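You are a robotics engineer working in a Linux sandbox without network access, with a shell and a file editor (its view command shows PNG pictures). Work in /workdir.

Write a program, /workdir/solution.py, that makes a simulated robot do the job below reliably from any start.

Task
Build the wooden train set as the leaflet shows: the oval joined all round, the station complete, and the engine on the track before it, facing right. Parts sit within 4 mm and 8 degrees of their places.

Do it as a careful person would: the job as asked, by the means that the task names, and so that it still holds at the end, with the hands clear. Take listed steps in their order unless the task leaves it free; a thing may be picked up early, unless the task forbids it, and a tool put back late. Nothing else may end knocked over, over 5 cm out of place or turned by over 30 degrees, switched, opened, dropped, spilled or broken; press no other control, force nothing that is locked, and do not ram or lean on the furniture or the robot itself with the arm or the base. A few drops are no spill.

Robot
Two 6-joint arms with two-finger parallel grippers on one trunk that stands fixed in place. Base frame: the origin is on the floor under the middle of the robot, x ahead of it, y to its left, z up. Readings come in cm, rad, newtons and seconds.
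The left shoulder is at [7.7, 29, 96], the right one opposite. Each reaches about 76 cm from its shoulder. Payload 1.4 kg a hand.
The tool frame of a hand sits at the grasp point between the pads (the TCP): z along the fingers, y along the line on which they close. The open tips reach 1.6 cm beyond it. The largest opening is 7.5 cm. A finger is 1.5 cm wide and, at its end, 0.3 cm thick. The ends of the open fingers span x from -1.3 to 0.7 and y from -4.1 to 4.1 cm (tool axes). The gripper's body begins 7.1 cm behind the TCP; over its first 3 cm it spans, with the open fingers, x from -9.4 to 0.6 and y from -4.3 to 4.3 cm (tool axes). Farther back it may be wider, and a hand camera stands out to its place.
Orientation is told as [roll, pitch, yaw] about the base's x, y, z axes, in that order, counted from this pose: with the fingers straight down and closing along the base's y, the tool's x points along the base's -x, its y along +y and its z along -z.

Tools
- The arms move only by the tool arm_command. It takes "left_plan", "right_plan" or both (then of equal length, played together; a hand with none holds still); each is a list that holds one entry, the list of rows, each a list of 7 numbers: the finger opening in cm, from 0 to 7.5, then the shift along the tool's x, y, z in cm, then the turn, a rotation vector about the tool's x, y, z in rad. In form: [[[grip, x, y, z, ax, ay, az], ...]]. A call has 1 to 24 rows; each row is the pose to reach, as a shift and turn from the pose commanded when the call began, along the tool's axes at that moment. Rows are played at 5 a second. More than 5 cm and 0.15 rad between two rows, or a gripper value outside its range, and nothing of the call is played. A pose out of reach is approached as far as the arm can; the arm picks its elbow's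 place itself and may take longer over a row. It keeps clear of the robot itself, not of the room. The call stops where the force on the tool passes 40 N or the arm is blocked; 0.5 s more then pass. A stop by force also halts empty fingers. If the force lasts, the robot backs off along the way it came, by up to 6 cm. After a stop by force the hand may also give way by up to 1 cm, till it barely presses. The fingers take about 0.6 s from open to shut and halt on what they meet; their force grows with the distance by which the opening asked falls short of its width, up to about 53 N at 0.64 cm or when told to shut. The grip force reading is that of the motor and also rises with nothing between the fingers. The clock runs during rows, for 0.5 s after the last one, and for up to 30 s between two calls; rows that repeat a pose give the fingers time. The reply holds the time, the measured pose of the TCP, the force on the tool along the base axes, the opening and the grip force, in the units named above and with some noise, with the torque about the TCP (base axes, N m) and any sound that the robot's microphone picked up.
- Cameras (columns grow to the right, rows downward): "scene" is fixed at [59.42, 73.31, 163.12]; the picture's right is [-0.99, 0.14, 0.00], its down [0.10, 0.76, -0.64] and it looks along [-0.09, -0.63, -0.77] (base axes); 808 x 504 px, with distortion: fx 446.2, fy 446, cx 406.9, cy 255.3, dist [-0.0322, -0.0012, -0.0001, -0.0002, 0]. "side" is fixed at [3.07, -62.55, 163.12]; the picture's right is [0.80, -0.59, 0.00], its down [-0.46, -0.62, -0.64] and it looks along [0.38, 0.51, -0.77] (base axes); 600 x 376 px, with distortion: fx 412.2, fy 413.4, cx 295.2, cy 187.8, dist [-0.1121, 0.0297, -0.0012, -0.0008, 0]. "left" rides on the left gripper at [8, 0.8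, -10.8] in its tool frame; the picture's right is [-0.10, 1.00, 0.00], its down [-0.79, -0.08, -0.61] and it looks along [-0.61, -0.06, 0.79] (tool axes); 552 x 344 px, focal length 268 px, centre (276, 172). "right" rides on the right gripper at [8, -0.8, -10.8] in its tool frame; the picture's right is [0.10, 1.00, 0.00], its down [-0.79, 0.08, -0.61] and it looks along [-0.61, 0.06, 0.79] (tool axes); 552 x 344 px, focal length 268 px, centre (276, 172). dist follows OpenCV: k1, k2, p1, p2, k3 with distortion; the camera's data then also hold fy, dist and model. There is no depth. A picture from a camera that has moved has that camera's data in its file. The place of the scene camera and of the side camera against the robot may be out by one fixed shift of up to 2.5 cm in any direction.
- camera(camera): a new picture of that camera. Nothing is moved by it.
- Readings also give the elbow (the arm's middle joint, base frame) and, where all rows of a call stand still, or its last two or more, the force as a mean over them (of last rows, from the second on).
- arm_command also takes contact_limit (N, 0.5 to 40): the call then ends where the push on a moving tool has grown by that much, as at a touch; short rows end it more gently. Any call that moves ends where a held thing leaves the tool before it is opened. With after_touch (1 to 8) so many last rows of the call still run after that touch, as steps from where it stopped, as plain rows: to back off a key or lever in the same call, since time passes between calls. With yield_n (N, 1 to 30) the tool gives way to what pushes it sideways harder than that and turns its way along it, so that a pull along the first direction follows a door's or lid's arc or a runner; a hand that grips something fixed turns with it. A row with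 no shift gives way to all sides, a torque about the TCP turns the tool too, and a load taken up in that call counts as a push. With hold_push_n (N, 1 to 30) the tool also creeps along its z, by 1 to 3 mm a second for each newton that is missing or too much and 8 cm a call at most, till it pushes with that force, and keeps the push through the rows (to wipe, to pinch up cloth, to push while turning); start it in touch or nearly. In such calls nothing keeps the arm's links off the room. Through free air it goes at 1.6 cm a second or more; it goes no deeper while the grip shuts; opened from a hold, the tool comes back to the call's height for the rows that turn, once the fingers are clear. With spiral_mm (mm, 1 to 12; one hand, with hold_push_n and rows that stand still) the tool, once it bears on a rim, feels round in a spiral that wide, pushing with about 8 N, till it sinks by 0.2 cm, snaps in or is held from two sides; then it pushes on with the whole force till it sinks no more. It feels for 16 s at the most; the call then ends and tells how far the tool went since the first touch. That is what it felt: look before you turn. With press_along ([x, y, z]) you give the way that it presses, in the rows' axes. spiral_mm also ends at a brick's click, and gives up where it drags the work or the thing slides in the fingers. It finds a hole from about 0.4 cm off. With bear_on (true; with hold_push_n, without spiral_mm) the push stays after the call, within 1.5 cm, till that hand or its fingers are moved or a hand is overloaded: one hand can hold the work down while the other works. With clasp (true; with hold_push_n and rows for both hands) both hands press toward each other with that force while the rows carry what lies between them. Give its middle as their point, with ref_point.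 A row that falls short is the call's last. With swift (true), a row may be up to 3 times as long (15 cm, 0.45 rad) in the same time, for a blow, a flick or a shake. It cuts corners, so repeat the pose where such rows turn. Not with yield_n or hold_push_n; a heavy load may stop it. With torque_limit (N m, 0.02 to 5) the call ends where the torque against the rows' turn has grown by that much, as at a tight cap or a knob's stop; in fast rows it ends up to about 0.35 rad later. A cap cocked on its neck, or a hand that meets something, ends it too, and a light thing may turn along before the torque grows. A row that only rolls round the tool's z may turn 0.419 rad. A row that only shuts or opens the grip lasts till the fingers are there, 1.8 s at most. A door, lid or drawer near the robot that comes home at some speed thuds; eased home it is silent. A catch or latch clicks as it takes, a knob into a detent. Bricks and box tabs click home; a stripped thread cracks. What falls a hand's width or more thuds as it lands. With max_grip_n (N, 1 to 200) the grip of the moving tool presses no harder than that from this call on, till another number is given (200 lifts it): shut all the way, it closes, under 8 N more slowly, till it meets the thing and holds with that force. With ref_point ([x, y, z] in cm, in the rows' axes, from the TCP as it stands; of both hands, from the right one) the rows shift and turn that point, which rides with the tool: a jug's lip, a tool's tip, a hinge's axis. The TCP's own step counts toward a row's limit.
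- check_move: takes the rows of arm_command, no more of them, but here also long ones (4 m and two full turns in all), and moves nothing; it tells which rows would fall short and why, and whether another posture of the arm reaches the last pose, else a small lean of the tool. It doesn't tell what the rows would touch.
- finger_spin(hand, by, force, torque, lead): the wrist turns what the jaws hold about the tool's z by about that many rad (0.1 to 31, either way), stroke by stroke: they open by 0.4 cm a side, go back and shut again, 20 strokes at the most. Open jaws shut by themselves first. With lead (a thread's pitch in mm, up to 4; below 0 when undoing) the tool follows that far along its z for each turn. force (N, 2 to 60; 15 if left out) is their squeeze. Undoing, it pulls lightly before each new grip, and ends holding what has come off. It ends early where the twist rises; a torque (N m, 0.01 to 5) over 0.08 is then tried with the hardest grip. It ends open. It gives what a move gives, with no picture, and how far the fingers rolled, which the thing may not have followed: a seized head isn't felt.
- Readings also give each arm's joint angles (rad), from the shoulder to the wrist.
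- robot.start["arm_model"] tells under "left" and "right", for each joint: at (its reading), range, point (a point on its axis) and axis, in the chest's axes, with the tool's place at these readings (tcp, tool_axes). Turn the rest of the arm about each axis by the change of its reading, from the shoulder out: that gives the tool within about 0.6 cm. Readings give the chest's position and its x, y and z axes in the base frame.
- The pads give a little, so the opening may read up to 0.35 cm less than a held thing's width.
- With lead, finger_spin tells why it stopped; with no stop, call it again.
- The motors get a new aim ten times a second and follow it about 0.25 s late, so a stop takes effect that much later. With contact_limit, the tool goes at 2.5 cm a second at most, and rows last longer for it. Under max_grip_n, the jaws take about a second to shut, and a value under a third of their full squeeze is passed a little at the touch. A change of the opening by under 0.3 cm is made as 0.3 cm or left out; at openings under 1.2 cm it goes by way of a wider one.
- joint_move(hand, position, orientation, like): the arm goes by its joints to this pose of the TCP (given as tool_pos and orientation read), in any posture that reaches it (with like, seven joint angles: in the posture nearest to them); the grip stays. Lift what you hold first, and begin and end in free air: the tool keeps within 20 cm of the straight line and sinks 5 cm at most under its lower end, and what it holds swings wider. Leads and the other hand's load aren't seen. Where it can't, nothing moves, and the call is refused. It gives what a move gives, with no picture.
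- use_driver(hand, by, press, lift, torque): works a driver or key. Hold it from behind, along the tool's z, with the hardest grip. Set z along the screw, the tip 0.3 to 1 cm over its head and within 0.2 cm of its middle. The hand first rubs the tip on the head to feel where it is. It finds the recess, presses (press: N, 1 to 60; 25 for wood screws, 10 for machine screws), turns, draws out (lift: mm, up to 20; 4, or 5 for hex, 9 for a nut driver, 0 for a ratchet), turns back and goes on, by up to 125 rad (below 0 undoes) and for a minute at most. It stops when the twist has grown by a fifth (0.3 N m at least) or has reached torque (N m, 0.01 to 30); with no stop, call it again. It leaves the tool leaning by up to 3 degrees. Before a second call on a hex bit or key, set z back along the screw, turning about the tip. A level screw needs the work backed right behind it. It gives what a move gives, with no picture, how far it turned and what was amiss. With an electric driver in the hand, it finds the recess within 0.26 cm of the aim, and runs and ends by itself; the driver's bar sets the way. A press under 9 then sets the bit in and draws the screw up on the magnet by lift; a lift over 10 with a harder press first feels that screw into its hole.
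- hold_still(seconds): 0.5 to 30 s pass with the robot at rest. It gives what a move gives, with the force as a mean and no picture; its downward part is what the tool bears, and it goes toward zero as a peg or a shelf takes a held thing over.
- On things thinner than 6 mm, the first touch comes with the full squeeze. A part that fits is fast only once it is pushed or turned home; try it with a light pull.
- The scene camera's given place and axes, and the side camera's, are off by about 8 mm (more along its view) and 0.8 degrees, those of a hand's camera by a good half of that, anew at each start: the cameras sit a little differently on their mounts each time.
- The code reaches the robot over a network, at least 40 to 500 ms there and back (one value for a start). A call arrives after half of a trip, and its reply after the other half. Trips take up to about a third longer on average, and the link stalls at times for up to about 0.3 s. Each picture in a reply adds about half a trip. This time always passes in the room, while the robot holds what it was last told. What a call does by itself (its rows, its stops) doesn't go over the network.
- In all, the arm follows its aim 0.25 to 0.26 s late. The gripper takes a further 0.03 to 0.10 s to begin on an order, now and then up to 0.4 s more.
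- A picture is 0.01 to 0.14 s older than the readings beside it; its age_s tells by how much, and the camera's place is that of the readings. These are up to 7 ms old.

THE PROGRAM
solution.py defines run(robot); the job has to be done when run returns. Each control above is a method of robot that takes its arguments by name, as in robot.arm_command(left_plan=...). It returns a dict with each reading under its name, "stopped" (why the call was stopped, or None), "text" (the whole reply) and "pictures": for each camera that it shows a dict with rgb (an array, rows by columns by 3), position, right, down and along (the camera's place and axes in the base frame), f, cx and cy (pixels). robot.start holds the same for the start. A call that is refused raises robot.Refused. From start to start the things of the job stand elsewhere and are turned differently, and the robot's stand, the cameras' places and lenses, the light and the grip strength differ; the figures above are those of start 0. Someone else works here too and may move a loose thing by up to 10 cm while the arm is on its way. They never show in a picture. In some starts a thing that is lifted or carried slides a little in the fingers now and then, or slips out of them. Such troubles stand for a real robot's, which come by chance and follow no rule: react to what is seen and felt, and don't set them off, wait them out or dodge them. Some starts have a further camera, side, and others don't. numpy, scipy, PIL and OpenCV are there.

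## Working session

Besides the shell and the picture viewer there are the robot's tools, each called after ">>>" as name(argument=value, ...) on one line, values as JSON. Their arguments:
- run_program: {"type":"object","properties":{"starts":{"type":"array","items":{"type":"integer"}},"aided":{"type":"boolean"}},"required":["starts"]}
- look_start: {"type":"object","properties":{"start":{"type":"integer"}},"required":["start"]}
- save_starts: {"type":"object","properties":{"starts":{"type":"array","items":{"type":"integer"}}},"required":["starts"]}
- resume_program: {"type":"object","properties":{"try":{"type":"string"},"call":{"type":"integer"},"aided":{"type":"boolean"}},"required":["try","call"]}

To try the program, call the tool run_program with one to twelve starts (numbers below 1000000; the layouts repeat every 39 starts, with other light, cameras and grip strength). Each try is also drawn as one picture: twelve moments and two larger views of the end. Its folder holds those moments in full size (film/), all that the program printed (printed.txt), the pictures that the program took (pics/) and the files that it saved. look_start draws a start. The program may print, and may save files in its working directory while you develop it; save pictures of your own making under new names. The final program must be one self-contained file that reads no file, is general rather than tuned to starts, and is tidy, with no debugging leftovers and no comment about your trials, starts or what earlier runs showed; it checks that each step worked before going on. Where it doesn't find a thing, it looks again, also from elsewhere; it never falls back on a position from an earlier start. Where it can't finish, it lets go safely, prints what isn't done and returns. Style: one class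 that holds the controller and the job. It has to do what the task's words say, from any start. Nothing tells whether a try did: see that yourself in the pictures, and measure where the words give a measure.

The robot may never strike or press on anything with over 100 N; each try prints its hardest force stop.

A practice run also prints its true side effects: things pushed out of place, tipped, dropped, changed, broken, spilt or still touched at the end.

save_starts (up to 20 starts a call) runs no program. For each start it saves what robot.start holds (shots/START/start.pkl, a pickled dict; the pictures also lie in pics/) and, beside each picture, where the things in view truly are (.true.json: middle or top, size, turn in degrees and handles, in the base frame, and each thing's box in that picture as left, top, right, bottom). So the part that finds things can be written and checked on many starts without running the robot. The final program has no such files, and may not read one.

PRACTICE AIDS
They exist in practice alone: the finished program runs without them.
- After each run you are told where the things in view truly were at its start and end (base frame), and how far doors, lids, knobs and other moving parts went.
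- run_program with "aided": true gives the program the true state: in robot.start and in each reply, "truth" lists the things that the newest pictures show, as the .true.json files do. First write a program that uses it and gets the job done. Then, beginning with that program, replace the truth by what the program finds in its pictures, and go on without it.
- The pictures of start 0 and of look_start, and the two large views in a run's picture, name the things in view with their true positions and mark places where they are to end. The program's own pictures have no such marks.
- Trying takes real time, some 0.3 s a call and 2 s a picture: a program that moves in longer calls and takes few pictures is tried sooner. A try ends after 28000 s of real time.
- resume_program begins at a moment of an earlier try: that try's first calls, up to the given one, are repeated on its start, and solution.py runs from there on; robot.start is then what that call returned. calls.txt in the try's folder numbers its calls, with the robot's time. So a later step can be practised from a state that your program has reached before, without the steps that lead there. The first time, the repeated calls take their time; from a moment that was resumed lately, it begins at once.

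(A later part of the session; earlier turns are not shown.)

View /workdir/v/b.png

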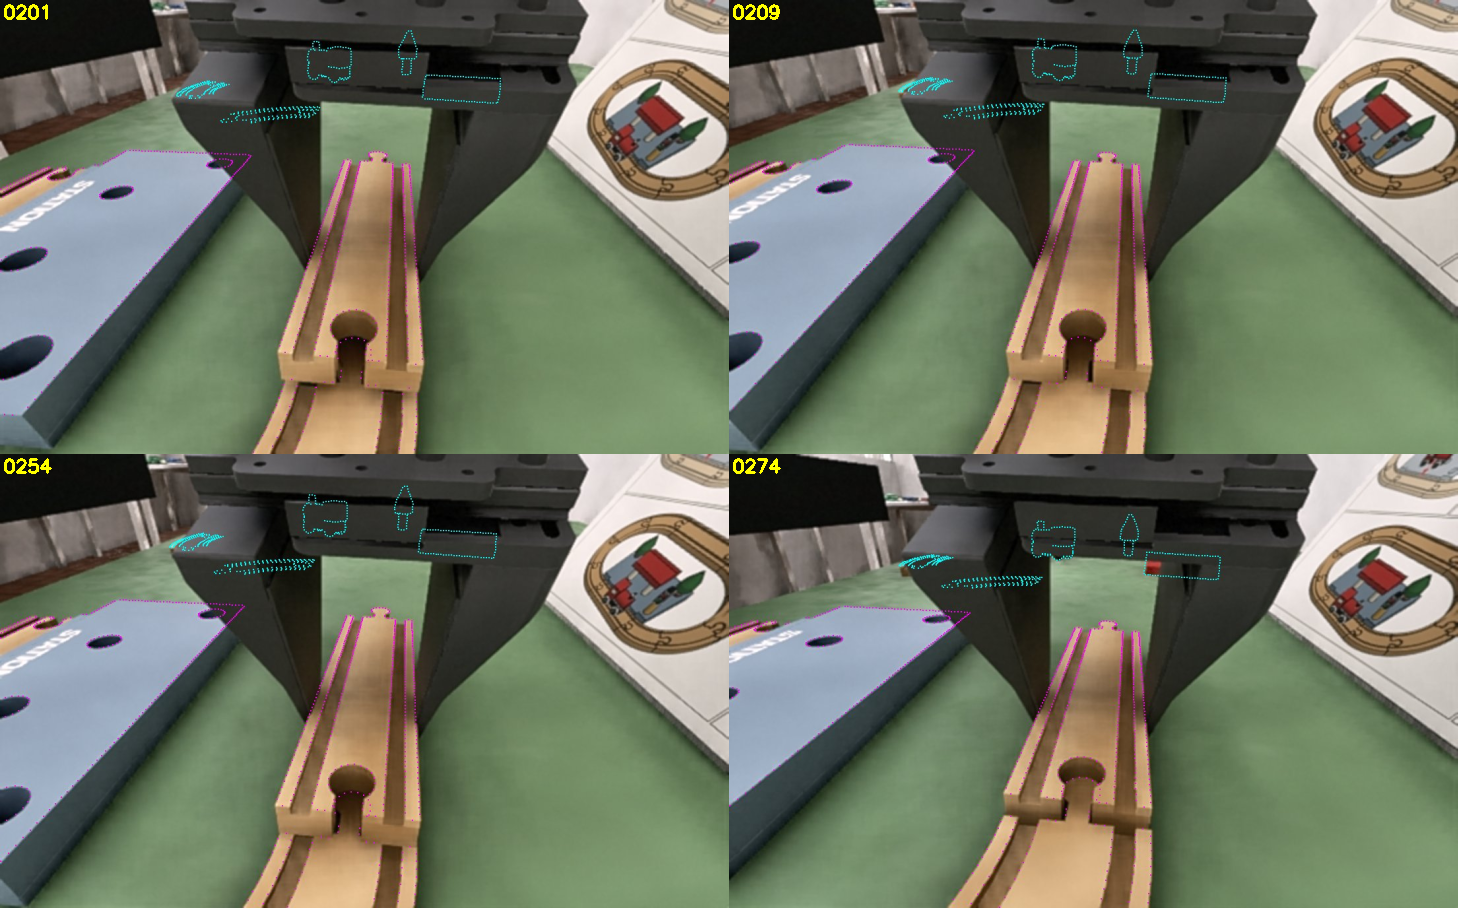

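View /workdir/v/a.png

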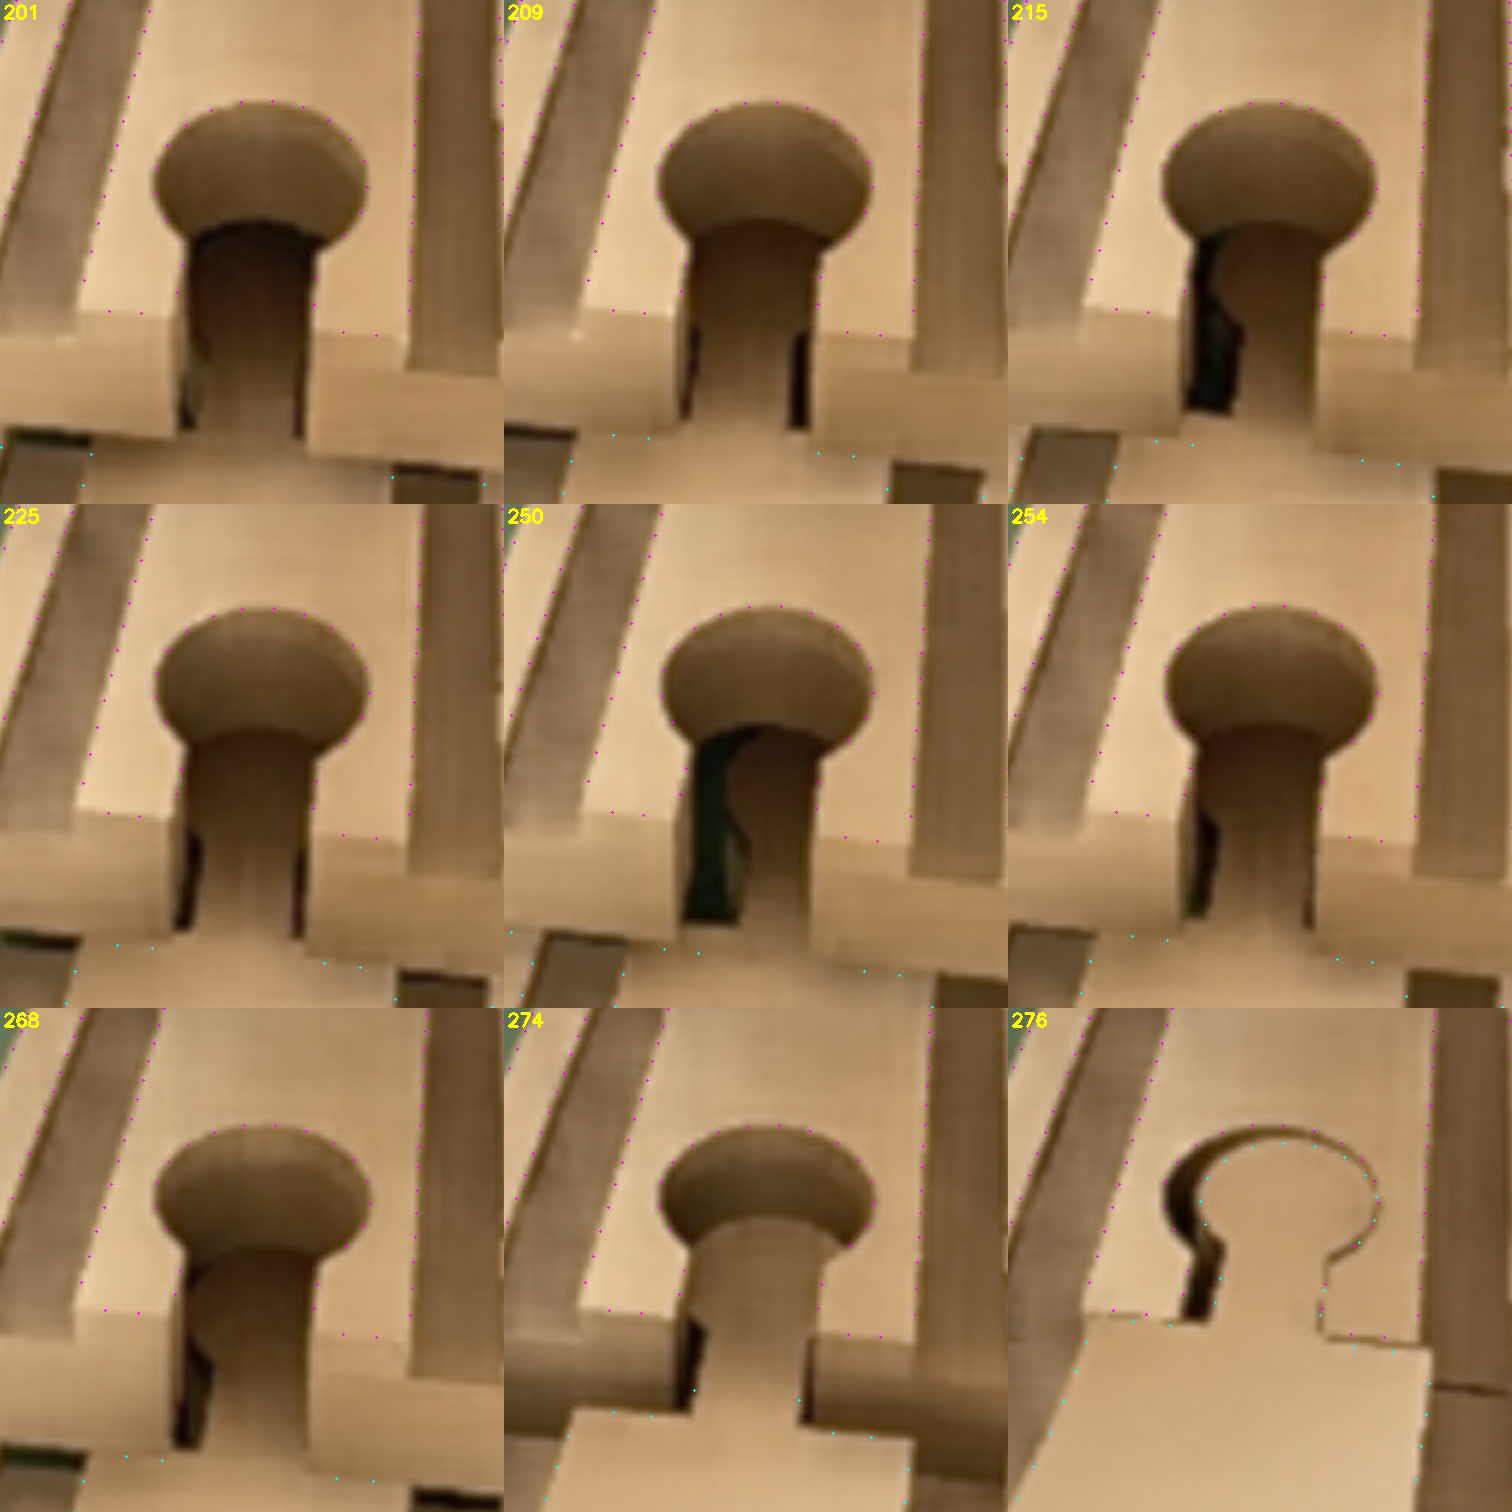

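```bash
cd /workdir && wc -l src/* && grep -n "    def " src/60_work.py | head -150
```

```text
    90 src/10_head.py
   111 src/20_arm.py
   262 src/30_models.py
   364 src/40_vision.py
    66 src/45_leaflet.py
   466 src/50_class.py
   764 src/60_work.py
  2123 total
2:    def inspect(self, point, facing=(0, 0, 1)):
29:    def find_front(self, signal):
37:    def missing(self):
41:    def search(self):
64:    def standing(self, parts=None):
70:    def others(self, part):
73:    def obstacles(self, part):
84:    def tool_costs(self, arm, tools, opening, obstacles, costs):
99:    def seating_costs(self, arm, shape, poses, obstacles, costs=0.0):
111:    def pick_costs(self, arm, part, way, obstacles):
120:    def plan(self, part, goals, obstacles, extra=None):
142:    def stopovers(self, part, shape, goals, obstacles, aside):
168:    def plan_stopover(self, part, goals, obstacles, aside):
178:    def blocker(self, plan, margin=0.5):
192:    def check_room(self, plan):
198:    def squatters(self, shape, poses, margin):
204:    def reachable(self, arm, tools):
214:    def straight_path(self, arm, start, goal):
220:    def glide(self, arm, tool, pace=1.0):
223:    def travel(self, arm, goal):
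250:    def park(self, arm):
257:    def sight(self, arm, part, roughly=False):
267:    def confirm(self, part, planned):
273:    def holding_at(self, arm, pose):
277:    def pick(self, plan):
306:    def clamp(self, arm, part, grip):
318:    def take(self, plan):
326:    def release(self, arm, step=None):
349:    def jostle(self, part):
355:    def set_down(self, plan):
374:    def plan_drag(self, part):
404:    def drag(self, part):
423:    def insert(self, arm, step):
428:        def seat():
431:        def over(height):
434:        def lower(*heights):
439:        def below(height):
462:    def feel_rim(self, part):
473:    def settle(self, arm, step):
490:    def choose_site(self):
507:    def take_stock(self):
525:    def loose(self):
529:    def seat(self, step):
546:    def put_aside(self, part, depth=0):
560:    def choose_plan(self, step, parts):
573:    def work_on(self, step):
614:    def stray(self):
625:    def touch_up(self, step):
637:    def doubtful(self, step):
653:    def review(self):
661:    def advance(self):
695:    def recover(self):
715:    def attempt(self, action, *arguments):
723:    def lower_here(self, arm):
729:    def wind_up(self):
742:    def carry_on(self):
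757:    def build(self):
```

```bash
cd /workdir && sed -n 1,400p src/60_work.py
```

```text
    def inspect(self, point, facing=(0, 0, 1)):
        """Has the better placed free hand look at a point that faces some way. It does so from a
        new side each time."""
        best = Record(cost=np.inf)
        for arm in [arm for arm in self.arms if not arm.held]:
            x, y, z, yaw, tilt = self.random.uniform((-32, -28, 12, -1.7, -0.2),
                                                     (12, 28, 20, 1.7, 0.7), (1500, 5)).T
            x, y = x + point[0], y + point[1]
            tools = (shift(x, y, z) @ turn(2, yaw + np.arctan2(y - arm.side * SHOULDER[1], x))
                     @ turn(1, -tilt) @ DOWN)
            cameras = tools @ inverse(self.tool(arm)) @ self.camera(arm)
            local = carry(inverse(cameras), [point])[:, 0]
            pixels = arm.view.focal * local[:, :2] / np.maximum(local[:, 2:], 1) + arm.view.centre
            hidden = grow(np.pad(arm.view.hidden[1:-1, 1:-1], 1, constant_values=True), 45)
            costs = (2 * np.linalg.norm(local, axis=1) - (cameras[:, :3, 3] - point) @ facing
                     + 0.3 * np.maximum(0, -arm.side * y))
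            joints = self.joints_for(arm, tools)
            able = ((joint_room(joints) > 0.15) & (body_room(arm.side, joints) > 2.4)
                    & ~lookup(hidden, pixels, True))
            able[able] = clearance(widen(self.walls, 3), tools[able], hand_points(arm.width)) > 0
            costs[~able] = np.inf
            if costs.min() < best.cost:
                best = Record(cost=costs.min(), arm=arm, tool=tools[costs.argmin()])
        if best.cost < np.inf:
            self.travel(best.arm, best.tool)
            self.look(best.arm)

    def find_front(self, signal):
        """Looks at the signal from the side till it is plain which faces bear the lamps."""
        for face in range(4):
            if signal.lamps < 0.6 and self.known(signal):
                normal = -(signal.pose @ turn(2, face * PI / 2))[:3, 1]
                self.inspect(carry(signal.pose, [RED_LAMP])[0], 1.6 * normal)
                self.say("lamps", signal.lamps)  # dev

    def missing(self):
        kinds = [part.kind for part in self.parts.values()]
        return [kind for kind, shape in MODELS.items() if kinds.count(kind) < shape.count]

    def search(self):
        """Looks for missing parts: first where one was lost or something showed, then all over."""
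        top = ~grow(~self.top, 10)
        grid = [np.array([x, y, 0.0]) for x in (28, 48, 66) for y in range(-54, 55, 18)]
        visited = self.losses[:-3:-1] * 2
        for point in visited:
            if self.missing():
                self.inspect(point)
        while self.missing():
            explained = widen(self.standing(), 2) > 0
            hints = [hint for hint in self.hints[::-1] if not explained[cells(hint)]]
            points = [point for point in hints + grid if top[cells(point)] and point[0] < 84
                      and all(np.linalg.norm(point - other) > 7 for other in visited)]
            if not points:
                break
            visited.append(points[0])
            self.say("search", self.missing(), points[0])  # dev
            self.inspect(points[0])
        self.hints.clear()
        self.unfound = self.missing()

    # ------------------------------------------------------------------------- room to move in

    def standing(self, parts=None):
        """A chart of the heights of some parts, or of all that are not in a hand."""
        if parts is None:
            parts = [part for part in self.parts.values() if not self.holder(part)]
        return relief((part.shape, part.pose) for part in parts)

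    def others(self, part):
        return [other for other in self.parts.values() if other is not part]

    def obstacles(self, part):
        """Charts of what to keep off when moving a part, each with the price of not doing so."""
        loose = {other.slot for other in self.loose()}
        movable = with_headroom(
            self.standing([other for other in self.others(part) if other.slot in loose]))
        fixed = self.standing([other for other in self.others(part) if other.slot not in loose])
        fixed = np.maximum(fixed, widen(self.walls, 0.5))
        everything = np.maximum(with_headroom(fixed), movable)
        return [(widen(fixed, 0.25), np.inf), (widen(movable, 0.5), BLOCKED),
                (widen(everything, 0.75), 1.0), (widen(everything, 1.5), 0.4)]

    def tool_costs(self, arm, tools, opening, obstacles, costs):
        """Adds to costs how awkward it is for a hand to come down to each of some poses."""
        costs = costs + np.zeros(tools.shape[:-2])
        for height in (0, 1.5):
            able = np.isfinite(costs)
            joints = self.joints_for(arm, shift(z=height) @ tools[able])
            snags = sum(abs(joints - snag).max(1) < 0.25 for snag in arm.snags)
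            costs[able] += awkwardness(arm.side, joints) + 0.8 * snags
        able = np.isfinite(costs)
        points = carry(tools[able], hand_points(opening))
        under = cells(points)
        for chart, price in obstacles:
            costs[able] += np.where((points[..., 2] < chart[under]).any(-1), price, 0)
        return costs

    def seating_costs(self, arm, shape, poses, obstacles, costs=0.0):
        """The same for each seat of a part and each plain grip. The camera should have a free view
        and look well down, but not straight along a part that stands tall."""
        plain = shape.grasps[0]
        tools = poses[:, None] @ plain.grips
        mouths = poses[:, None, None, :3, 3] + (0, 0, 2.0)
        lines = mouths + np.linspace(0.15, 0.8, 12)[:, None] * (carry(tools, [CAMERA]) - mouths)
        costs = (costs + 2 * (lines[..., 2] < obstacles[0][0][cells(lines)]).any(-1)
                 + 8 * np.maximum(np.arccos(-tools[..., 2, 2].clip(-1, 1)) - 0.4, 0)
                 + 12 * (shape.centre[2] > 2.9) * np.maximum(tools[..., 2, 0], 0))
        return self.tool_costs(arm, tools, plain.opening, obstacles, costs)

    def pick_costs(self, arm, part, way, obstacles):
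        """The cost of each grip of a grasp, on a part where it lies."""
        poses, costs = part.pose @ way.swings, way.costs
        if way.skew:
            costs = costs + sum(np.where(clearance(chart, poses, part.shape.sole) < -0.1, price, 0)
                                for chart, price in obstacles)
            obstacles = obstacles + [(widen(self.standing([part]), 0.25), np.inf)]
        return self.tool_costs(arm, poses @ way.grips, way.opening, obstacles, costs)

    def plan(self, part, goals, obstacles, extra=None):
        """The easiest way to take a part straight to its seat or, given an extra cost for each,
        to one of some spots."""
        shape, best, holder = part.shape, Record(cost=np.inf, part=part), self.holder(part)
        ways = shape.grasps[:1] if extra is None or holder else shape.grasps
        for way, arm in product(ways, [holder] if holder else self.arms):
            if holder:
                grips, costs = (inverse(part.pose) @ self.tool(arm))[None], np.zeros(1)
            else:
                grips, costs = way.grips, self.pick_costs(arm, part, way, obstacles)
            if extra is None and not holder:
                costs = self.seating_costs(arm, shape, goals, obstacles, costs)
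            else:
                costs = costs + (0 if extra is None else extra[:, None])
                costs = self.tool_costs(arm, goals[:, None] @ grips, way.width + 1.4, obstacles,
                                        np.where(costs < best.cost, costs, np.inf))
            goal, grip = np.unravel_index(costs.argmin(), costs.shape)
            if costs[goal, grip] < best.cost:
                best = Record(cost=costs[goal, grip], part=part, arm=arm, goal=goals[goal], way=way,
                              grip=grips[grip], swing=way.swings[grip])
        return best

    def stopovers(self, part, shape, goals, obstacles, aside):
        """Free spots for a part in some shape, and the costs of going on from them to one of some
        poses. A part that is put aside stays clear of the oval."""
        plain = shape.grasps[0]
        x, y, yaw = self.random.uniform((20, -55, -PI), (66, 55, PI), (4000, 3)).T
        if shape is MODELS["signal"]:
            yaw = yaw / 5 - PI / 2
        near = carry(part.pose, [part.shape.centre])[0, :2, None]
        x[:48], y[:48] = near
        x[48:200], y[48:200] = near + self.random.normal(0, 6, (2, 152))
        spots = flat(x, y, yaw) @ shift(*-shape.centre[:2])
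        taken = np.max([widen(self.standing(self.others(part)), 2.25), widen(self.walls, 6),
                        grow(~self.top, 10)], axis=0)
        oval = widen(relief((step.shape, self.site @ step.pose) for step in OVAL), 3.5)
        spots = spots[clearance(taken, spots, shape.sole) >= 0][:400]
        inside = clearance(oval, spots, shape.sole) < 0
        onward = np.full(len(spots), 12.0)
        for arm in self.arms:
            costs = self.seating_costs(arm, shape, goals, obstacles, plain.costs).min(0)
            easy = np.argsort(costs)[:24]
            costs = self.tool_costs(arm, spots[:, None] @ plain.grips[easy], plain.opening,
                                    obstacles, costs[easy])
            onward = np.minimum(onward, costs.min(1))
        ways = np.linalg.norm(spots[:, :3, 3] - part.pose[:3, 3], axis=1)
        return spots, onward + np.where(inside, np.inf if aside else 0.3, 0) + 0.02 * ways

    def plan_stopover(self, part, goals, obstacles, aside):
        """The best way to a free spot. A toppled part is stood up there or, failing that, laid so
        that it can be."""
        spots, extra = self.stopovers(part, MODELS[part.kind], goals, obstacles, aside)
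        if part.shape is not MODELS[part.kind]:
            spots = spots @ inverse(part.shape.upright)
            lying, more = self.stopovers(part, part.shape, spots[-100:], obstacles, aside)
            spots, extra = np.vstack([spots, lying]), np.r_[extra, more + 2]
        return self.plan(part, spots, obstacles, extra)

    def blocker(self, plan, margin=0.5):
        """Another loose part that is in the way of a plan, if there is one."""
        part, way, swung = plan.part, plan.way, plan.part.pose @ plan.swing
        points = [carry(plan.goal @ plan.grip, hand_points(way.width + 1.4))]
        if not plan.arm.held:
            points.append(carry(swung @ plan.grip, hand_points(way.opening)))
            if way.skew:
                points.append(carry(swung, part.shape.sole) + [0, 0, 0.1])
        for other in self.loose():
            chart = widen(with_headroom(self.standing([other])), margin)
            if other is not part and clearance(chart, np.eye(4), np.vstack(points)) < 0:
                return other
        return None

    def check_room(self, plan):
        """Fails if a part has turned up in the way of a plan."""
        blocker = self.blocker(plan, 0.0)
        if blocker:
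            raise RuntimeError(f"the {blocker.kind} is in the way of the {plan.part.kind}")

    def squatters(self, shape, poses, margin):
        """The loose parts that lie within a margin of where a shape is to go."""
        room = widen(relief((shape, pose) for pose in poses), margin) > 0
        return [part for part in self.loose()
                if not self.holder(part) and (room & (self.standing([part]) > 0)).any()]

    def reachable(self, arm, tools):
        """Joint readings for poses of the tool, or as near to them as the arm and the trunk allow.
        High over the table the arm is not stretched full."""
        joints = self.joints_for(arm, shift(np.arange(0, 6, 0.25)[:, None]) @ tools)
        first = np.minimum(body_room(arm.side, joints), BODY_GAP).argmax(0)
        joints = joints[first, np.arange(len(tools))]
        lack = (STIFF_ELBOW - joints[:, 2]).clip(0) * np.interp(tools[:, 2, 3], (5.5, 7.5), (0, 1))
        joints += np.outer(lack, (0, -0.5, 1, -0.5, 0, 0))
        return joints.clip(JOINT_LOW + 0.02, JOINT_HIGH - 0.02)

    def straight_path(self, arm, start, goal):
        twist = twist_to(goal, start)
        count = int(max(np.linalg.norm(twist[3:]) / 2.5, np.linalg.norm(twist[:3]) / 0.12)) + 1
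        return list(self.reachable(arm, np.array(
            [nudge(start, share * twist) for share in np.arange(1, count + 1) / count])))

    def glide(self, arm, tool, pace=1.0):
        self.follow(arm, self.straight_path(arm, self.tool(arm), tool), pace)

    def travel(self, arm, goal):
        """Takes a hand up, over whatever is in the way and down to a pose. A load stays low."""
        if not np.allclose(goal, self.tool(arm, self.lookout(arm, 0))):
            self.park(self.arms[arm is self.arms[0]])
        start, points = self.tool(arm), hand_points(arm.width)
        if arm.held:
            points = np.vstack([points, carry(inverse(start) @ arm.held.pose, arm.held.shape.sole)])
        chart = widen(np.maximum(self.standing() + 1.5, self.walls), 2.0)
        best = Record(cost=np.inf)
        for level, inward in product((3.5, 5.5, 9, 11.5, 15)[0 if arm.held else 2:], (0, 7, 14)):
            ends = [shift(z=max(0, level - carry(tool, points)[:, 2].min())) @ tool
                    for tool in (start, goal)]
            pulls = [SHOULDER[:2] * [1, arm.side] - tool[:2, 3] for tool in ends]
            near = [shift(*pull * np.clip(np.linalg.norm(pull) - 28, 0, inward) / np.linalg.norm(pull))
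                    @ tool for pull, tool in zip(pulls, ends)]
            way = self.reachable(arm, np.array([ends[0], *near, ends[1]]))
            joints = np.vstack([np.linspace(way[i], way[i + 1], count)
                                for i, count in enumerate((5, 30, 5))])
            tools = self.base(arm) @ tool_at(arm.side, joints + self.joint_errors(arm, arm.joints))
            hits = (clearance(chart, tools, points) < 0) | (body_room(arm.side, joints) < 0.6)
            cost = hits.sum() + 0.02 * (level + inward)
            if cost < best.cost:
                best = Record(cost=cost, ends=ends, way=list(way[1:] if inward else way[3:]))
        self.say("travel hits", best.cost) if best.cost > 1 else None  # dev
        self.follow(arm, self.straight_path(arm, start, best.ends[0]) + best.way
                    + self.straight_path(arm, best.ends[1], goal))

    def park(self, arm):
        home = self.lookout(arm, 0)
        if abs(arm.joints - home).max() > 0.1:
            self.travel(arm, self.tool(arm, home))

    # ------------------------------------------------------------------------ taking and setting

    def sight(self, arm, part, roughly=False):
        """Looks, and fails unless the picture shows a part. Roughly, its paint being in the right
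        place will do, as the edges are lost in a very flat view."""
        view = self.look(arm, False)
        if part.seen < self.looks and not (roughly and self.known(part) and match_template(
                view, part.shape, part.pose, view.labels == part.shape.key, 3)[0] > 0.55):
            if not arm.held:
                self.forget(part)
            raise RuntimeError(f"the {part.kind} is not where it was expected")

    def confirm(self, part, planned):
        """Fails if a part has turned out to be far from the pose that a plan was made for."""
        change = twist_to(part.pose, planned)
        if not self.known(part) or np.linalg.norm(change[3:]) > 2 or np.linalg.norm(change[:3]) > 0.3:
            raise RuntimeError(f"the {part.kind} is not where it was expected")

    def holding_at(self, arm, pose):
        """The pose of the tool that brings the part it holds to a pose."""
        return pose @ inverse(arm.held.pose) @ self.tool(arm)

    def pick(self, plan):
        """Closes the fingers on the part of a plan, looking on the way down."""
        arm, part, shape, planned = plan.arm, plan.part, plan.part.shape, plan.part.pose.copy()
        grip, arm.opening = plan.swing @ plan.grip, plan.way.opening
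        top = carry(part.pose, shape.points)[:, 2].max()
        tips = carry(part.pose @ grip, [[0, 0, TIP]])[0, 2]
        self.travel(arm, shift(z=max(SAFE_LEVEL, top + 2.5) - tips) @ part.pose @ grip)
        self.look(arm)
        self.confirm(part, planned)
        self.check_room(plan)
        self.glide(arm, shift(z=top + 0.8 - tips) @ part.pose @ grip)
        self.sight(arm, part, roughly=True)
        self.confirm(part, planned)
        for height in (top + 0.3 - tips, 0.0):
            goal = shift(z=height) @ part.pose @ grip
            for _ in range(3):
                if np.linalg.norm(twist_to(goal, self.tool(arm))[3:]) > 0.17:
                    self.glide(arm, goal)
            off = twist_to(goal, self.tool(arm))
            if abs(off[3:] @ goal[:3, 1]) > 0.35 or np.linalg.norm(off[3:]) > 0.8:
                raise RuntimeError(f"the fingers do not get round the {part.kind}")
        self.note("grip", arm, part, self.tool(arm) @ inverse(grip))  # dev
        self.grip(arm, 0.0)
        if abs(arm.width - plan.way.width + 0.1) > 0.5:
            raise RuntimeError(f"the fingers did not close on the {part.kind} as they should")
        part.pose = part.pose @ plan.swing
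        self.loosen(part, slide=abs(plan.way.skew))
        self.clamp(arm, part, plan.grip)

    def clamp(self, arm, part, grip):
        """Takes in that the fingers have centred a part and turned it square to them."""
        tool = self.tool(arm)
        self.loosen(part, 0.02, 0.1, 0.2, 0.02)
        select = block_diag(tool[:3, [0, 2]].T, tool[:3, 1])
        own = frame_twists(shift(*part.pose[:3, 3]), tool[:3, 3]) @ np.eye(STATES)[part.rows]
        gap = select @ twist_to(tool, part.pose @ grip)
        information = np.linalg.inv(variances(0.015, 0.025, 0.06))
        self.measure(select @ (own - self.tool_twists(arm, tool[:3, 3])), 0, information,
                     information @ gap)
        arm.held, arm.firm, part.resting = part, arm.width, False

    def take(self, plan):
        """Gets the part of a plan into the hand and clear of the table."""
        if not plan.arm.held:
            self.pick(plan)
            self.glide(plan.arm, shift(z=HOVER) @ self.tool(plan.arm), 0.4)
            self.look(plan.arm, False)
            self.note("lifted", plan.arm, plan.part, self.tool(plan.arm) @ inverse(plan.grip))  # dev

    def release(self, arm, step=None):
        """Leaves the held part on the table or in the seat of a step: opens the fingers a little
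        and takes them up."""
        part, arm.held = arm.held, None
        self.grip(arm, min(arm.width + 1.1, FULL_OPENING))
        top = carry(part.pose, part.shape.points)[:, 2].max()
        tips = carry(self.tool(arm), [[0, 0, TIP]])[0, 2]
        if step and step.entry == HOLE_DEPTH and self.occupants[0]:
            station = self.occupants[0]
            part.pose = shift(*(station.pose @ step.pose)[:3, 3]) @ turn(2, yaw_of(part.pose))
            self.remap(part.rows, frame_twists(shift(*station.pose[:3, 3]), part.pose[:3, 3])
                       @ np.eye(STATES)[station.rows])
            self.loosen(part, 0.015, 0.04, 0.03, 0.02)
        else:
            part.pose = shift(z=(step.pose[2, 3] if step else 0) - part.pose[2, 3]) @ part.pose
            self.loosen(part, 0.02, 0.02, 0.08, 0.15)
        part.sightings, part.doubts = 1, 0
        self.losses.append(part.pose[:3, 3])
        self.jostle(part)
        self.glide(arm, shift(z=top + 1.5 - tips) @ self.tool(arm), 0.4)
        self.take_stock()
        self.look(arm)

    def jostle(self, part):
        """Allows for a part having pushed its neighbours a little."""
        for other in self.others(part):
            if np.linalg.norm(other.pose[:3, 3] - part.pose[:3, 3]) < 20:
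                self.loosen(other, 0, 0.003 if other.kind == "station" else 0.006, 0.04)

    def set_down(self, plan):
        """Carries out a plan that ends with its part standing on the table."""
        arm, part, goal = plan.arm, plan.part, plan.goal
        self.take(plan)
        if goal[2, 2] < 0.5:
            goal, part.pose = goal @ part.shape.upright, part.pose @ part.shape.upright
            part.shape = MODELS[part.kind]
        self.travel(arm, self.holding_at(arm, shift(z=2.0) @ goal))
        self.look(arm)
        self.check_room(plan)
        if self.squatters(part.shape, [goal], 0.5):
            raise RuntimeError(f"the spot for the {part.kind} is taken")
        for _ in range(3):
            self.glide(arm, self.holding_at(arm, shift(z=-0.2) @ goal), 0.3)
            if carry(part.pose, part.shape.sole)[:, 2].min() < 0.1:
                break
        self.note("down", arm, part, goal)  # dev
        self.release(arm)

    def plan_drag(self, part):
        """The easiest way to draw a part along with shut fingers: hooked behind it or, failing
        that, pressed on its top."""
        obstacles, chart, best = self.obstacles(part), self.standing([part]), Record(cost=np.inf)
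        tops = carry(part.pose, np.vstack([part.shape.centre, part.shape.grasps[0].sites]))
        tops[:, 2] = chart[cells(tops)]
        ways = np.vstack([length * turn(2, np.arange(24) * PI / 12)[:, :3, 0] for length in DRAGS])
        swept = [shift(*share * ways.T) @ part.pose for share in (0.35, 0.7, 1)]
        crowding = sum(np.where(clearance(other, poses, part.shape.sole) < -0.1, price, 0)
                       for (other, price), poses in product(obstacles, swept))
        obstacles.append((np.full(GRID, 0.7), np.inf))
        for arm in self.arms:
            ease = np.linalg.norm((tops[0] + ways)[:, :2] - (38, 20 * arm.side), axis=1)
            choice = (ease + crowding).argmin()
            way = ways[choice]
            behind = tops[0] - np.outer(np.arange(0, 12, CELL), way / np.linalg.norm(way))
            hook = behind[(chart[cells(behind)] < tops[0, 2] - 0.5).argmax() + 2] - (0, 0, 0.2)
            spots = self.random.integers(len(tops), size=40000)
            yaw, tilt, roll = self.random.uniform((-PI, 0, -PI), (PI, 1.45, PI), (len(spots), 3)).T
            tools = (shift(*np.vstack([hook, tops[1:]])[spots].T) @ turn(2, yaw)
                     @ shift(0.4 * tilt, 0, 0.3) @ turn(1, -tilt) @ turn(2, roll) @ DOWN
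                     @ shift(z=-TIP))
            costs = crowding[choice] + tilt + 3 * (spots > 0)
            for pose in (np.eye(4), shift(*way)):
                costs = self.tool_costs(arm, pose @ tools, 0.0, obstacles, costs)
            if costs.min() < best.cost:
                best = Record(cost=costs.min(), arm=arm, way=way, tool=tools[costs.argmin()])
```

```bash
cd /workdir && sed -n 400,764p src/60_work.py
```

```text
                best = Record(cost=costs.min(), arm=arm, way=way, tool=tools[costs.argmin()])
                best.hook = spots[costs.argmin()] == 0  # dev
        return best

    def drag(self, part):
        """Draws a part that no grip reaches to an easier place."""
        plan, planned = self.plan_drag(part), part.pose.copy()
        self.say("drag", part.kind, plan.cost, plan.cost < 99 and (plan.way, plan.hook))  # dev
        if plan.cost == np.inf:
            self.forget(part)
            raise RuntimeError(f"the {part.kind} is out of reach")
        arm, touch = plan.arm, inverse(part.pose) @ plan.tool
        self.grip(arm, 0.0)
        self.travel(arm, shift(z=HOVER) @ plan.tool)
        self.sight(arm, part, roughly=True)
        self.confirm(part, planned)
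        for height, pace in ((0.8, 1.0), (-0.7, 0.3)):
            self.glide(arm, shift(z=height) @ part.pose @ touch, pace)
        self.glide(arm, shift(*plan.way - (0, 0, 0.7)) @ part.pose @ touch, 0.2)
        self.glide(arm, shift(z=HOVER) @ self.tool(arm), 0.4)
        self.forget(part)
        self.inspect(carry(planned, [part.shape.centre])[0] + 0.7 * plan.way)

    def insert(self, arm, step):
        """Steers the held part into the mouth of its seat. Where it lands on the rim, it is lifted
        again and set on anew, after some tries all round the seat."""
        part, lead, aside = arm.held, np.zeros(2), np.zeros(2)

        def seat():
            return nearest_alike(part.shape, self.seat(step), part.pose)

        def over(height):
            return self.holding_at(arm, shift(*lead + aside, max(step.entry + height, -0.15)) @ seat())

        def lower(*heights):
            tools = np.array([over(height) for height in heights])
            self.follow(arm, self.reachable(arm, tools), 0.2)
            self.jostle(part)

        def below(height):
            self.note("peck", arm, part, seat())  # dev
            return misfit(part.shape, part.pose, seat()).height < height

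        self.glide(arm, over(0.6))
        self.sight(arm, part)
        self.note("hover", arm, part, seat())  # dev
        for attempt in range(12):
            aside = 0.11 * (attempt > 3) * turn(2, 2.4 * attempt)[:2, 0]
            lower(0.35, 0.2, -0.1, -0.4, -0.65)
            self.sight(arm, part, roughly=True)
            if below(max(step.entry - 0.3, step.entry / 2)):
                if step.track:
                    return self.settle(arm, step)
                lower(-0.9, -step.entry - 0.05)
                self.look(arm, False)
                if below(0.15 + step.entry / 4):
                    return None
            if step.entry == HOLE_DEPTH and misfit(part.shape, part.pose, seat()).side < 0.3:
                self.feel_rim(part)
            lead = np.clip(lead + 0.4 * (aside + (seat() - part.pose)[:2, 3]), -0.25, 0.25)
        raise RuntimeError(f"the {part.kind} does not go into its seat")

    def feel_rim(self, part):
        """Takes in that a dowel stands on the rim of its hole, which tells how deep it is in the
        picture."""
        station, ray = self.occupants[0], part.pose[:3, 3] - self.camera(self.holder(part))[:3, 3]
        if station:
            self.covariance[np.ix_(part.rows[3:], part.rows[3:])] += 0.01 ** 2 * np.outer(ray, ray)
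            twists = np.eye(STATES)[part.rows[5:]] - np.eye(STATES)[station.rows[5:]]
            gap = PLATFORM_TOP - 0.05 - (inverse(station.pose) @ part.pose)[2, 3:]
            information = np.linalg.inv(variances(0.08))
            self.measure(twists, 0, information, information @ gap)

    def settle(self, arm, step):
        """Shifts the held piece of track within its joints to just where the leaflet has it."""
        part, lead = arm.held, np.zeros(2)
        for attempt in range(5):
            closing = step is OVAL[-1] and not self.tallies["touch", step.index]
            goal = self.seat(step) if closing else self.site @ step.pose
            off = misfit(part.shape, part.pose, goal)
            self.note("settle", arm, part, goal)  # dev
            if off.side < 0.08 + 0.015 * attempt and off.height < 0.3:
                break
            lead += 0.5 * (goal - part.pose)[:2, 3] * (attempt > 0)
            self.glide(arm, self.holding_at(arm, shift(*lead, 0.12) @ goal), 0.5)
            self.jostle(part)
            self.sight(arm, part)

    # ---------------------------------------------------------------------------------- the steps

    def choose_site(self):
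        """Picks the place for the station, facing the robot, at which the oval is easiest to lay."""
        walls = [(widen(self.walls, 1.5), np.inf)]
        others = self.standing([part for part in self.parts.values() if part.kind != "station"])
        sites = [self.edge @ flat(max(4.0, 24 - self.edge[0, 3]) + x, y, -PI / 2)
                 for x in (0, 2) for y in range(-6, 7, 2)]
        costs = np.zeros(len(sites))
        for step in OVAL:
            shape, poses = step.shape, np.array(sites) @ step.pose
            plain = shape.grasps[0]
            easiest = np.min([self.tool_costs(arm, poses[:, None] @ plain.grips, plain.opening, walls,
                                              plain.costs) for arm in self.arms], (0, 2))
            taken = clearance(widen(others, 1.5), poses, shape.sole) < 0
            costs += np.minimum(easiest, 20) + 0.3 * taken
        self.site = sites[costs.argmin()]
        self.take_stock()

    def take_stock(self):
        """Finds the part that sits in the seat of each step. Once the station stands on its site,
        the site goes with it."""
        for step in STEPS:
            goals, before = [self.site @ step.pose], self.occupants[step.index - 1]
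            if step.track and before:
                goals.append(joined(step.kind, before.kind, before.pose))
            reach, twist = (3.5, 0.15) if not step.index else (1.2, 0.2) if step.track else (0.6, 0.7)
            self.occupants[step.index] = None
            for part, goal in product(self.parts.values(), goals):
                if part.shape is step.shape and not self.holder(part):
                    off = misfit(part.shape, part.pose, goal)
                    if (off.side < reach and off.yaw < twist and off.tilt < 0.12
                            and off.height < max(0.18, 0.3 * step.entry)):
                        self.occupants[step.index] = part
            if self.occupants[0]:
                self.site = self.occupants[0].pose

    def loose(self):
        seated = {part.slot for part in self.occupants if part}
        return [part for part in self.parts.values() if part.slot not in seated]

    def seat(self, step):
        """Where the part of a step goes in, by what is known now of the parts that it joins."""
        pose = self.site @ step.pose
        if step.track:
            before, after = (self.occupants[(step.index + way) % len(OVAL)] for way in (-1, 1))
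            pose = joined(step.kind, before.kind, before.pose, ENTRY_SLACK) if before else pose
            if after:
                ends = np.array([(pose @ joint_centre(step.kind, sign))[:3, 3] for sign in (-1, 1)])
                socket = after.pose @ joint_centre(after.kind, -1) @ shift(-JOINT_SLACK)
                pose = laid_on(ends, np.array([ends[0], socket[:3, 3]])) @ pose
        elif step.kind == "roof":
            posts = [self.occupants[other.index] for other in STEPS if other.kind == "post"]
            if all(posts):
                tops = np.array([carry(post.pose, [[0, 0, 6.0]])[0] for post in posts])
                pose = laid_on(carry(self.site, np.c_[POST_HOLES, [0, 0]]), tops) @ pose
        return pose

    def put_aside(self, part, depth=0):
        """Takes a loose part out of the way, after whatever is in its own way."""
        goals = np.vstack([alike(step.shape, self.site @ step.pose) for step in STEPS
                           if step.kind == part.kind and not self.occupants[step.index]]
                          or [[self.site]])
        plan = self.plan_stopover(part, goals, self.obstacles(part), part.kind != "station")
        self.say("aside", part.kind, part.pose[:2, 3], plan.cost)  # dev
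        if plan.cost == np.inf and not self.holder(part):
            return self.drag(part)
        if plan.cost == np.inf or depth > 2:
            raise RuntimeError(f"the {part.kind} cannot be put aside")
        blocker = None if plan.arm.held else self.blocker(plan)
        return self.put_aside(blocker, depth + 1) if blocker else self.set_down(plan)

    def choose_plan(self, step, parts):
        """The easiest way for one of some parts into a seat: direct, or by way of a stopover."""
        goals, obstacles = alike(step.shape, self.seat(step)), map(self.obstacles, parts)
        choices = list(zip(parts, obstacles))
        plan = min((self.plan(part, goals, around) for part, around in choices),
                   key=lambda plan: plan.cost)
        plan.direct = True
        for part, around in choices if plan.cost > 2.5 else ():
            detour = self.plan_stopover(part, goals, around, False)
            if detour.cost + 0.5 * plan.direct < plan.cost:
                plan, detour.direct = detour, False
        return plan

    def work_on(self, step):
        """Does a step, or the next thing that is needed for it."""
        held = [arm.held for arm in self.arms if arm.held]
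        if held and held[0].kind != step.kind:
            return self.put_aside(held[0])
        parts = held or [part for part in self.loose() if part.kind == step.kind]
        if not parts or not held and step.kind in self.missing() and not self.tallies["search", step.index]:
            self.tallies["search", step.index] = 1
            self.search()
            if not parts and step.kind in self.missing():
                raise RuntimeError(f"the {step.kind} is not to be found")
            return None
        for part in parts:
            if part.shape is not step.shape:
                return self.put_aside(part)
        if step.kind == "signal" and not held:
            self.find_front(parts[0])
        squatters = self.squatters(step.shape, [self.seat(step)], 1.75 if step.index < 10 else 0)
        squatters.sort(key=lambda part: part.kind == step.kind)
        if squatters and (held or len(squatters) > 1 or squatters[0].kind != step.kind):
            return self.put_aside((held + squatters)[0])
        plan = self.choose_plan(step, squatters or parts)
        self.say("step", step.index, step.kind, plan.part.pose[:2, 3], plan.cost, plan.direct, plan.cost < 99 and plan.way.skew)  # dev
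        if plan.cost == np.inf:
            return self.put_aside(plan.part)
        arm, blocker = plan.arm, self.blocker(plan)
        if blocker:
            return self.put_aside(arm.held or blocker)
        if not plan.direct or not step.index:
            return self.set_down(plan)
        self.take(plan)
        self.travel(arm, self.holding_at(arm, shift(z=step.entry + 2.2) @ plan.goal))
        self.look(arm)
        self.check_room(plan)
        if self.occupants[step.index] or self.squatters(step.shape, [self.seat(step)], 0):
            raise RuntimeError(f"the seat of the {step.kind} is taken")
        self.insert(arm, step)
        self.release(arm, step)
        self.note("after", arm, plan.part, nearest_alike(step.shape, self.site @ step.pose, plan.part.pose))  # dev
        return None

    def stray(self):
        """The step whose piece of track has strayed farthest from its place, if it is too far."""
        worst, chosen = STRAY, None
        for step, part in zip(OVAL[1:], self.occupants[1:]):
            if part and self.tallies["touch", step.index] < 2:
                off = misfit(part.shape, part.pose, self.site @ step.pose)
                way = off.side + 0.05 if step is OVAL[-2] and not self.occupants[9] else off.middle
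                if way > worst:
                    worst, chosen = way, step
        return chosen

    def touch_up(self, step):
        """Grips a piece of track where it lies and shifts it back to its place."""
        part = self.occupants[step.index]
        self.tallies["touch", step.index] += 1
        plan = self.plan(part, part.pose[None], self.obstacles(part))
        self.say("touch up", step.index, plan.cost)  # dev
        if plan.cost < BLOCKED:
            self.pick(plan)
            self.sight(plan.arm, part)
            self.settle(plan.arm, step)
            self.release(plan.arm, step)

    def doubtful(self, step):
        """A point that needs a closer look before work goes on: the seat of a step that was done
        before, a part that was seen just once or not since it was let go, or a loose one that does
        not seem to stand on the table."""
        if step and self.tallies["done", step.index] and self.tallies["doubt", step.index] < 2:
            self.tallies["doubt", step.index] += 1
            return (self.site @ step.pose)[:3, 3]
        afloat = [part.slot for part in self.loose() if not part.resting]
        for part in list(self.parts.values()):
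            if (part.sightings < 2 or part.slot in afloat) and part.doubts < 2:
                part.doubts += 1
                return carry(part.pose, [part.shape.centre])[0]
            if part.sightings < 2:
                self.forget(part)
        return None

    def review(self):
        """Looks over the whole oval, from both ends and from the front."""
        for x in (-12, 12):
            self.inspect(carry(self.site, [(x, 10, 0)])[0])
        signal = next((part for part in self.occupants if part and part.kind == "signal"), None)
        if signal:
            self.inspect(carry(signal.pose, [RED_LAMP])[0], -1.6 * self.site[:3, 1])

    def advance(self):
        """Does the next thing that is needed. Tells whether all is done and checked."""
        if self.site is None:
            self.survey()
        self.take_stock()
        step = next((step for step in STEPS if not self.occupants[step.index]), None)
        free = not any(arm.held for arm in self.arms)
        stage = step.index if step else len(STEPS)
        for index in range(stage):
            self.tallies["done", index], self.tallies["doubt", index] = 1, 0
        count, point = len(self.parts), self.doubtful(step) if free else None
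        if point is not None:
            self.say("doubt", stage, point)  # dev
            self.inspect(point)
        elif len(self.parts) < count:
            return False
        elif free and set(self.missing()) - set(self.unfound):
            self.search()
        elif free and stage in (len(OVAL), len(STEPS)) and not self.tallies["review", stage]:
            self.tallies["review", stage] = 1
            self.review()
            self.report()  # dev
        elif free and stage >= len(OVAL) - 1 and self.stray():
            self.tallies["review", len(STEPS)] = 0
            self.touch_up(self.stray())
        elif step:
            self.tallies["review", len(STEPS)] = 0
            self.work_on(step)
        elif not free:
            self.put_aside(next(arm.held for arm in self.arms if arm.held))
        else:
            return True
        return False

    def recover(self):
        """Brings both arms into a known state after something went wrong."""
        for arm in self.arms:
            if not arm.held and arm.opening == 0 and arm.width > 0.5:
                self.grip(arm, min(arm.width + 1.1, FULL_OPENING))
            tips = carry(self.tool(arm), [[0, 0, TIP]])[0, 2]
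            if tips > 15 and not arm.held:
                continue
            arm.snags.append(arm.joints)
            place = arm.held and arm.held.pose[:3, 3] * [1, 1, 0]
            self.glide(arm, shift(z=2.0 if arm.held else max(2, 10 - tips)) @ self.tool(arm))
            self.jump(arm, arm.joints)
            if arm.held and arm.width < max(arm.firm - 0.8, 0.5):
                self.say("lost", arm.held.kind, place)  # dev
                self.forget(arm.held)
                arm.held = None
                self.inspect(place)
            else:
                self.look(arm)

    def attempt(self, action, *arguments):
        """Runs an action; tells whether it went through, and what it gave."""
        try:
            return True, action(*arguments)
        except (RuntimeError, self.robot.Refused) as trouble:
            print("Setback:", trouble)
            return False, None

    def lower_here(self, arm):
        """Sets the held part on whatever is under it."""
        gap = clearance(self.standing(), arm.held.pose, arm.held.shape.points)
        self.glide(arm, shift(z=-gap) @ self.tool(arm), 0.3)
        self.release(arm)

    def wind_up(self):
        """Empties the hands, takes them clear, and tells what is not done."""
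        for arm in self.arms:
            if arm.held and not self.attempt(self.put_aside, arm.held)[0]:
                self.attempt(self.recover)
            if arm.held:
                self.attempt(self.lower_here, arm)
        for arm in self.arms:
            if not self.attempt(self.park, arm)[0]:
                self.attempt(self.recover)
        undone = [step.kind for step in STEPS if not self.occupants[step.index]]
        print("Not in place: " + ", ".join(undone) if undone else "The train set is built.")

    def carry_on(self):
        """Works through the leaflet till it is done, or till setbacks come with no progress."""
        setbacks = record = 0
        for _ in range(200):
            self.save()  # dev
            through, done = self.attempt(self.advance)
            if not through:
                setbacks += 1
                any(self.attempt(self.recover)[0] for _ in range(3))
            if sum(map(bool, self.occupants)) > record:
                setbacks, record = 0, sum(map(bool, self.occupants))
            if done or setbacks > 7:
                break
        self.wind_up()

    def build(self):
        for arm in self.arms:
            self.find_mount(arm)
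        self.carry_on()


def run(robot):
    TrainBuilder(robot).build()
```

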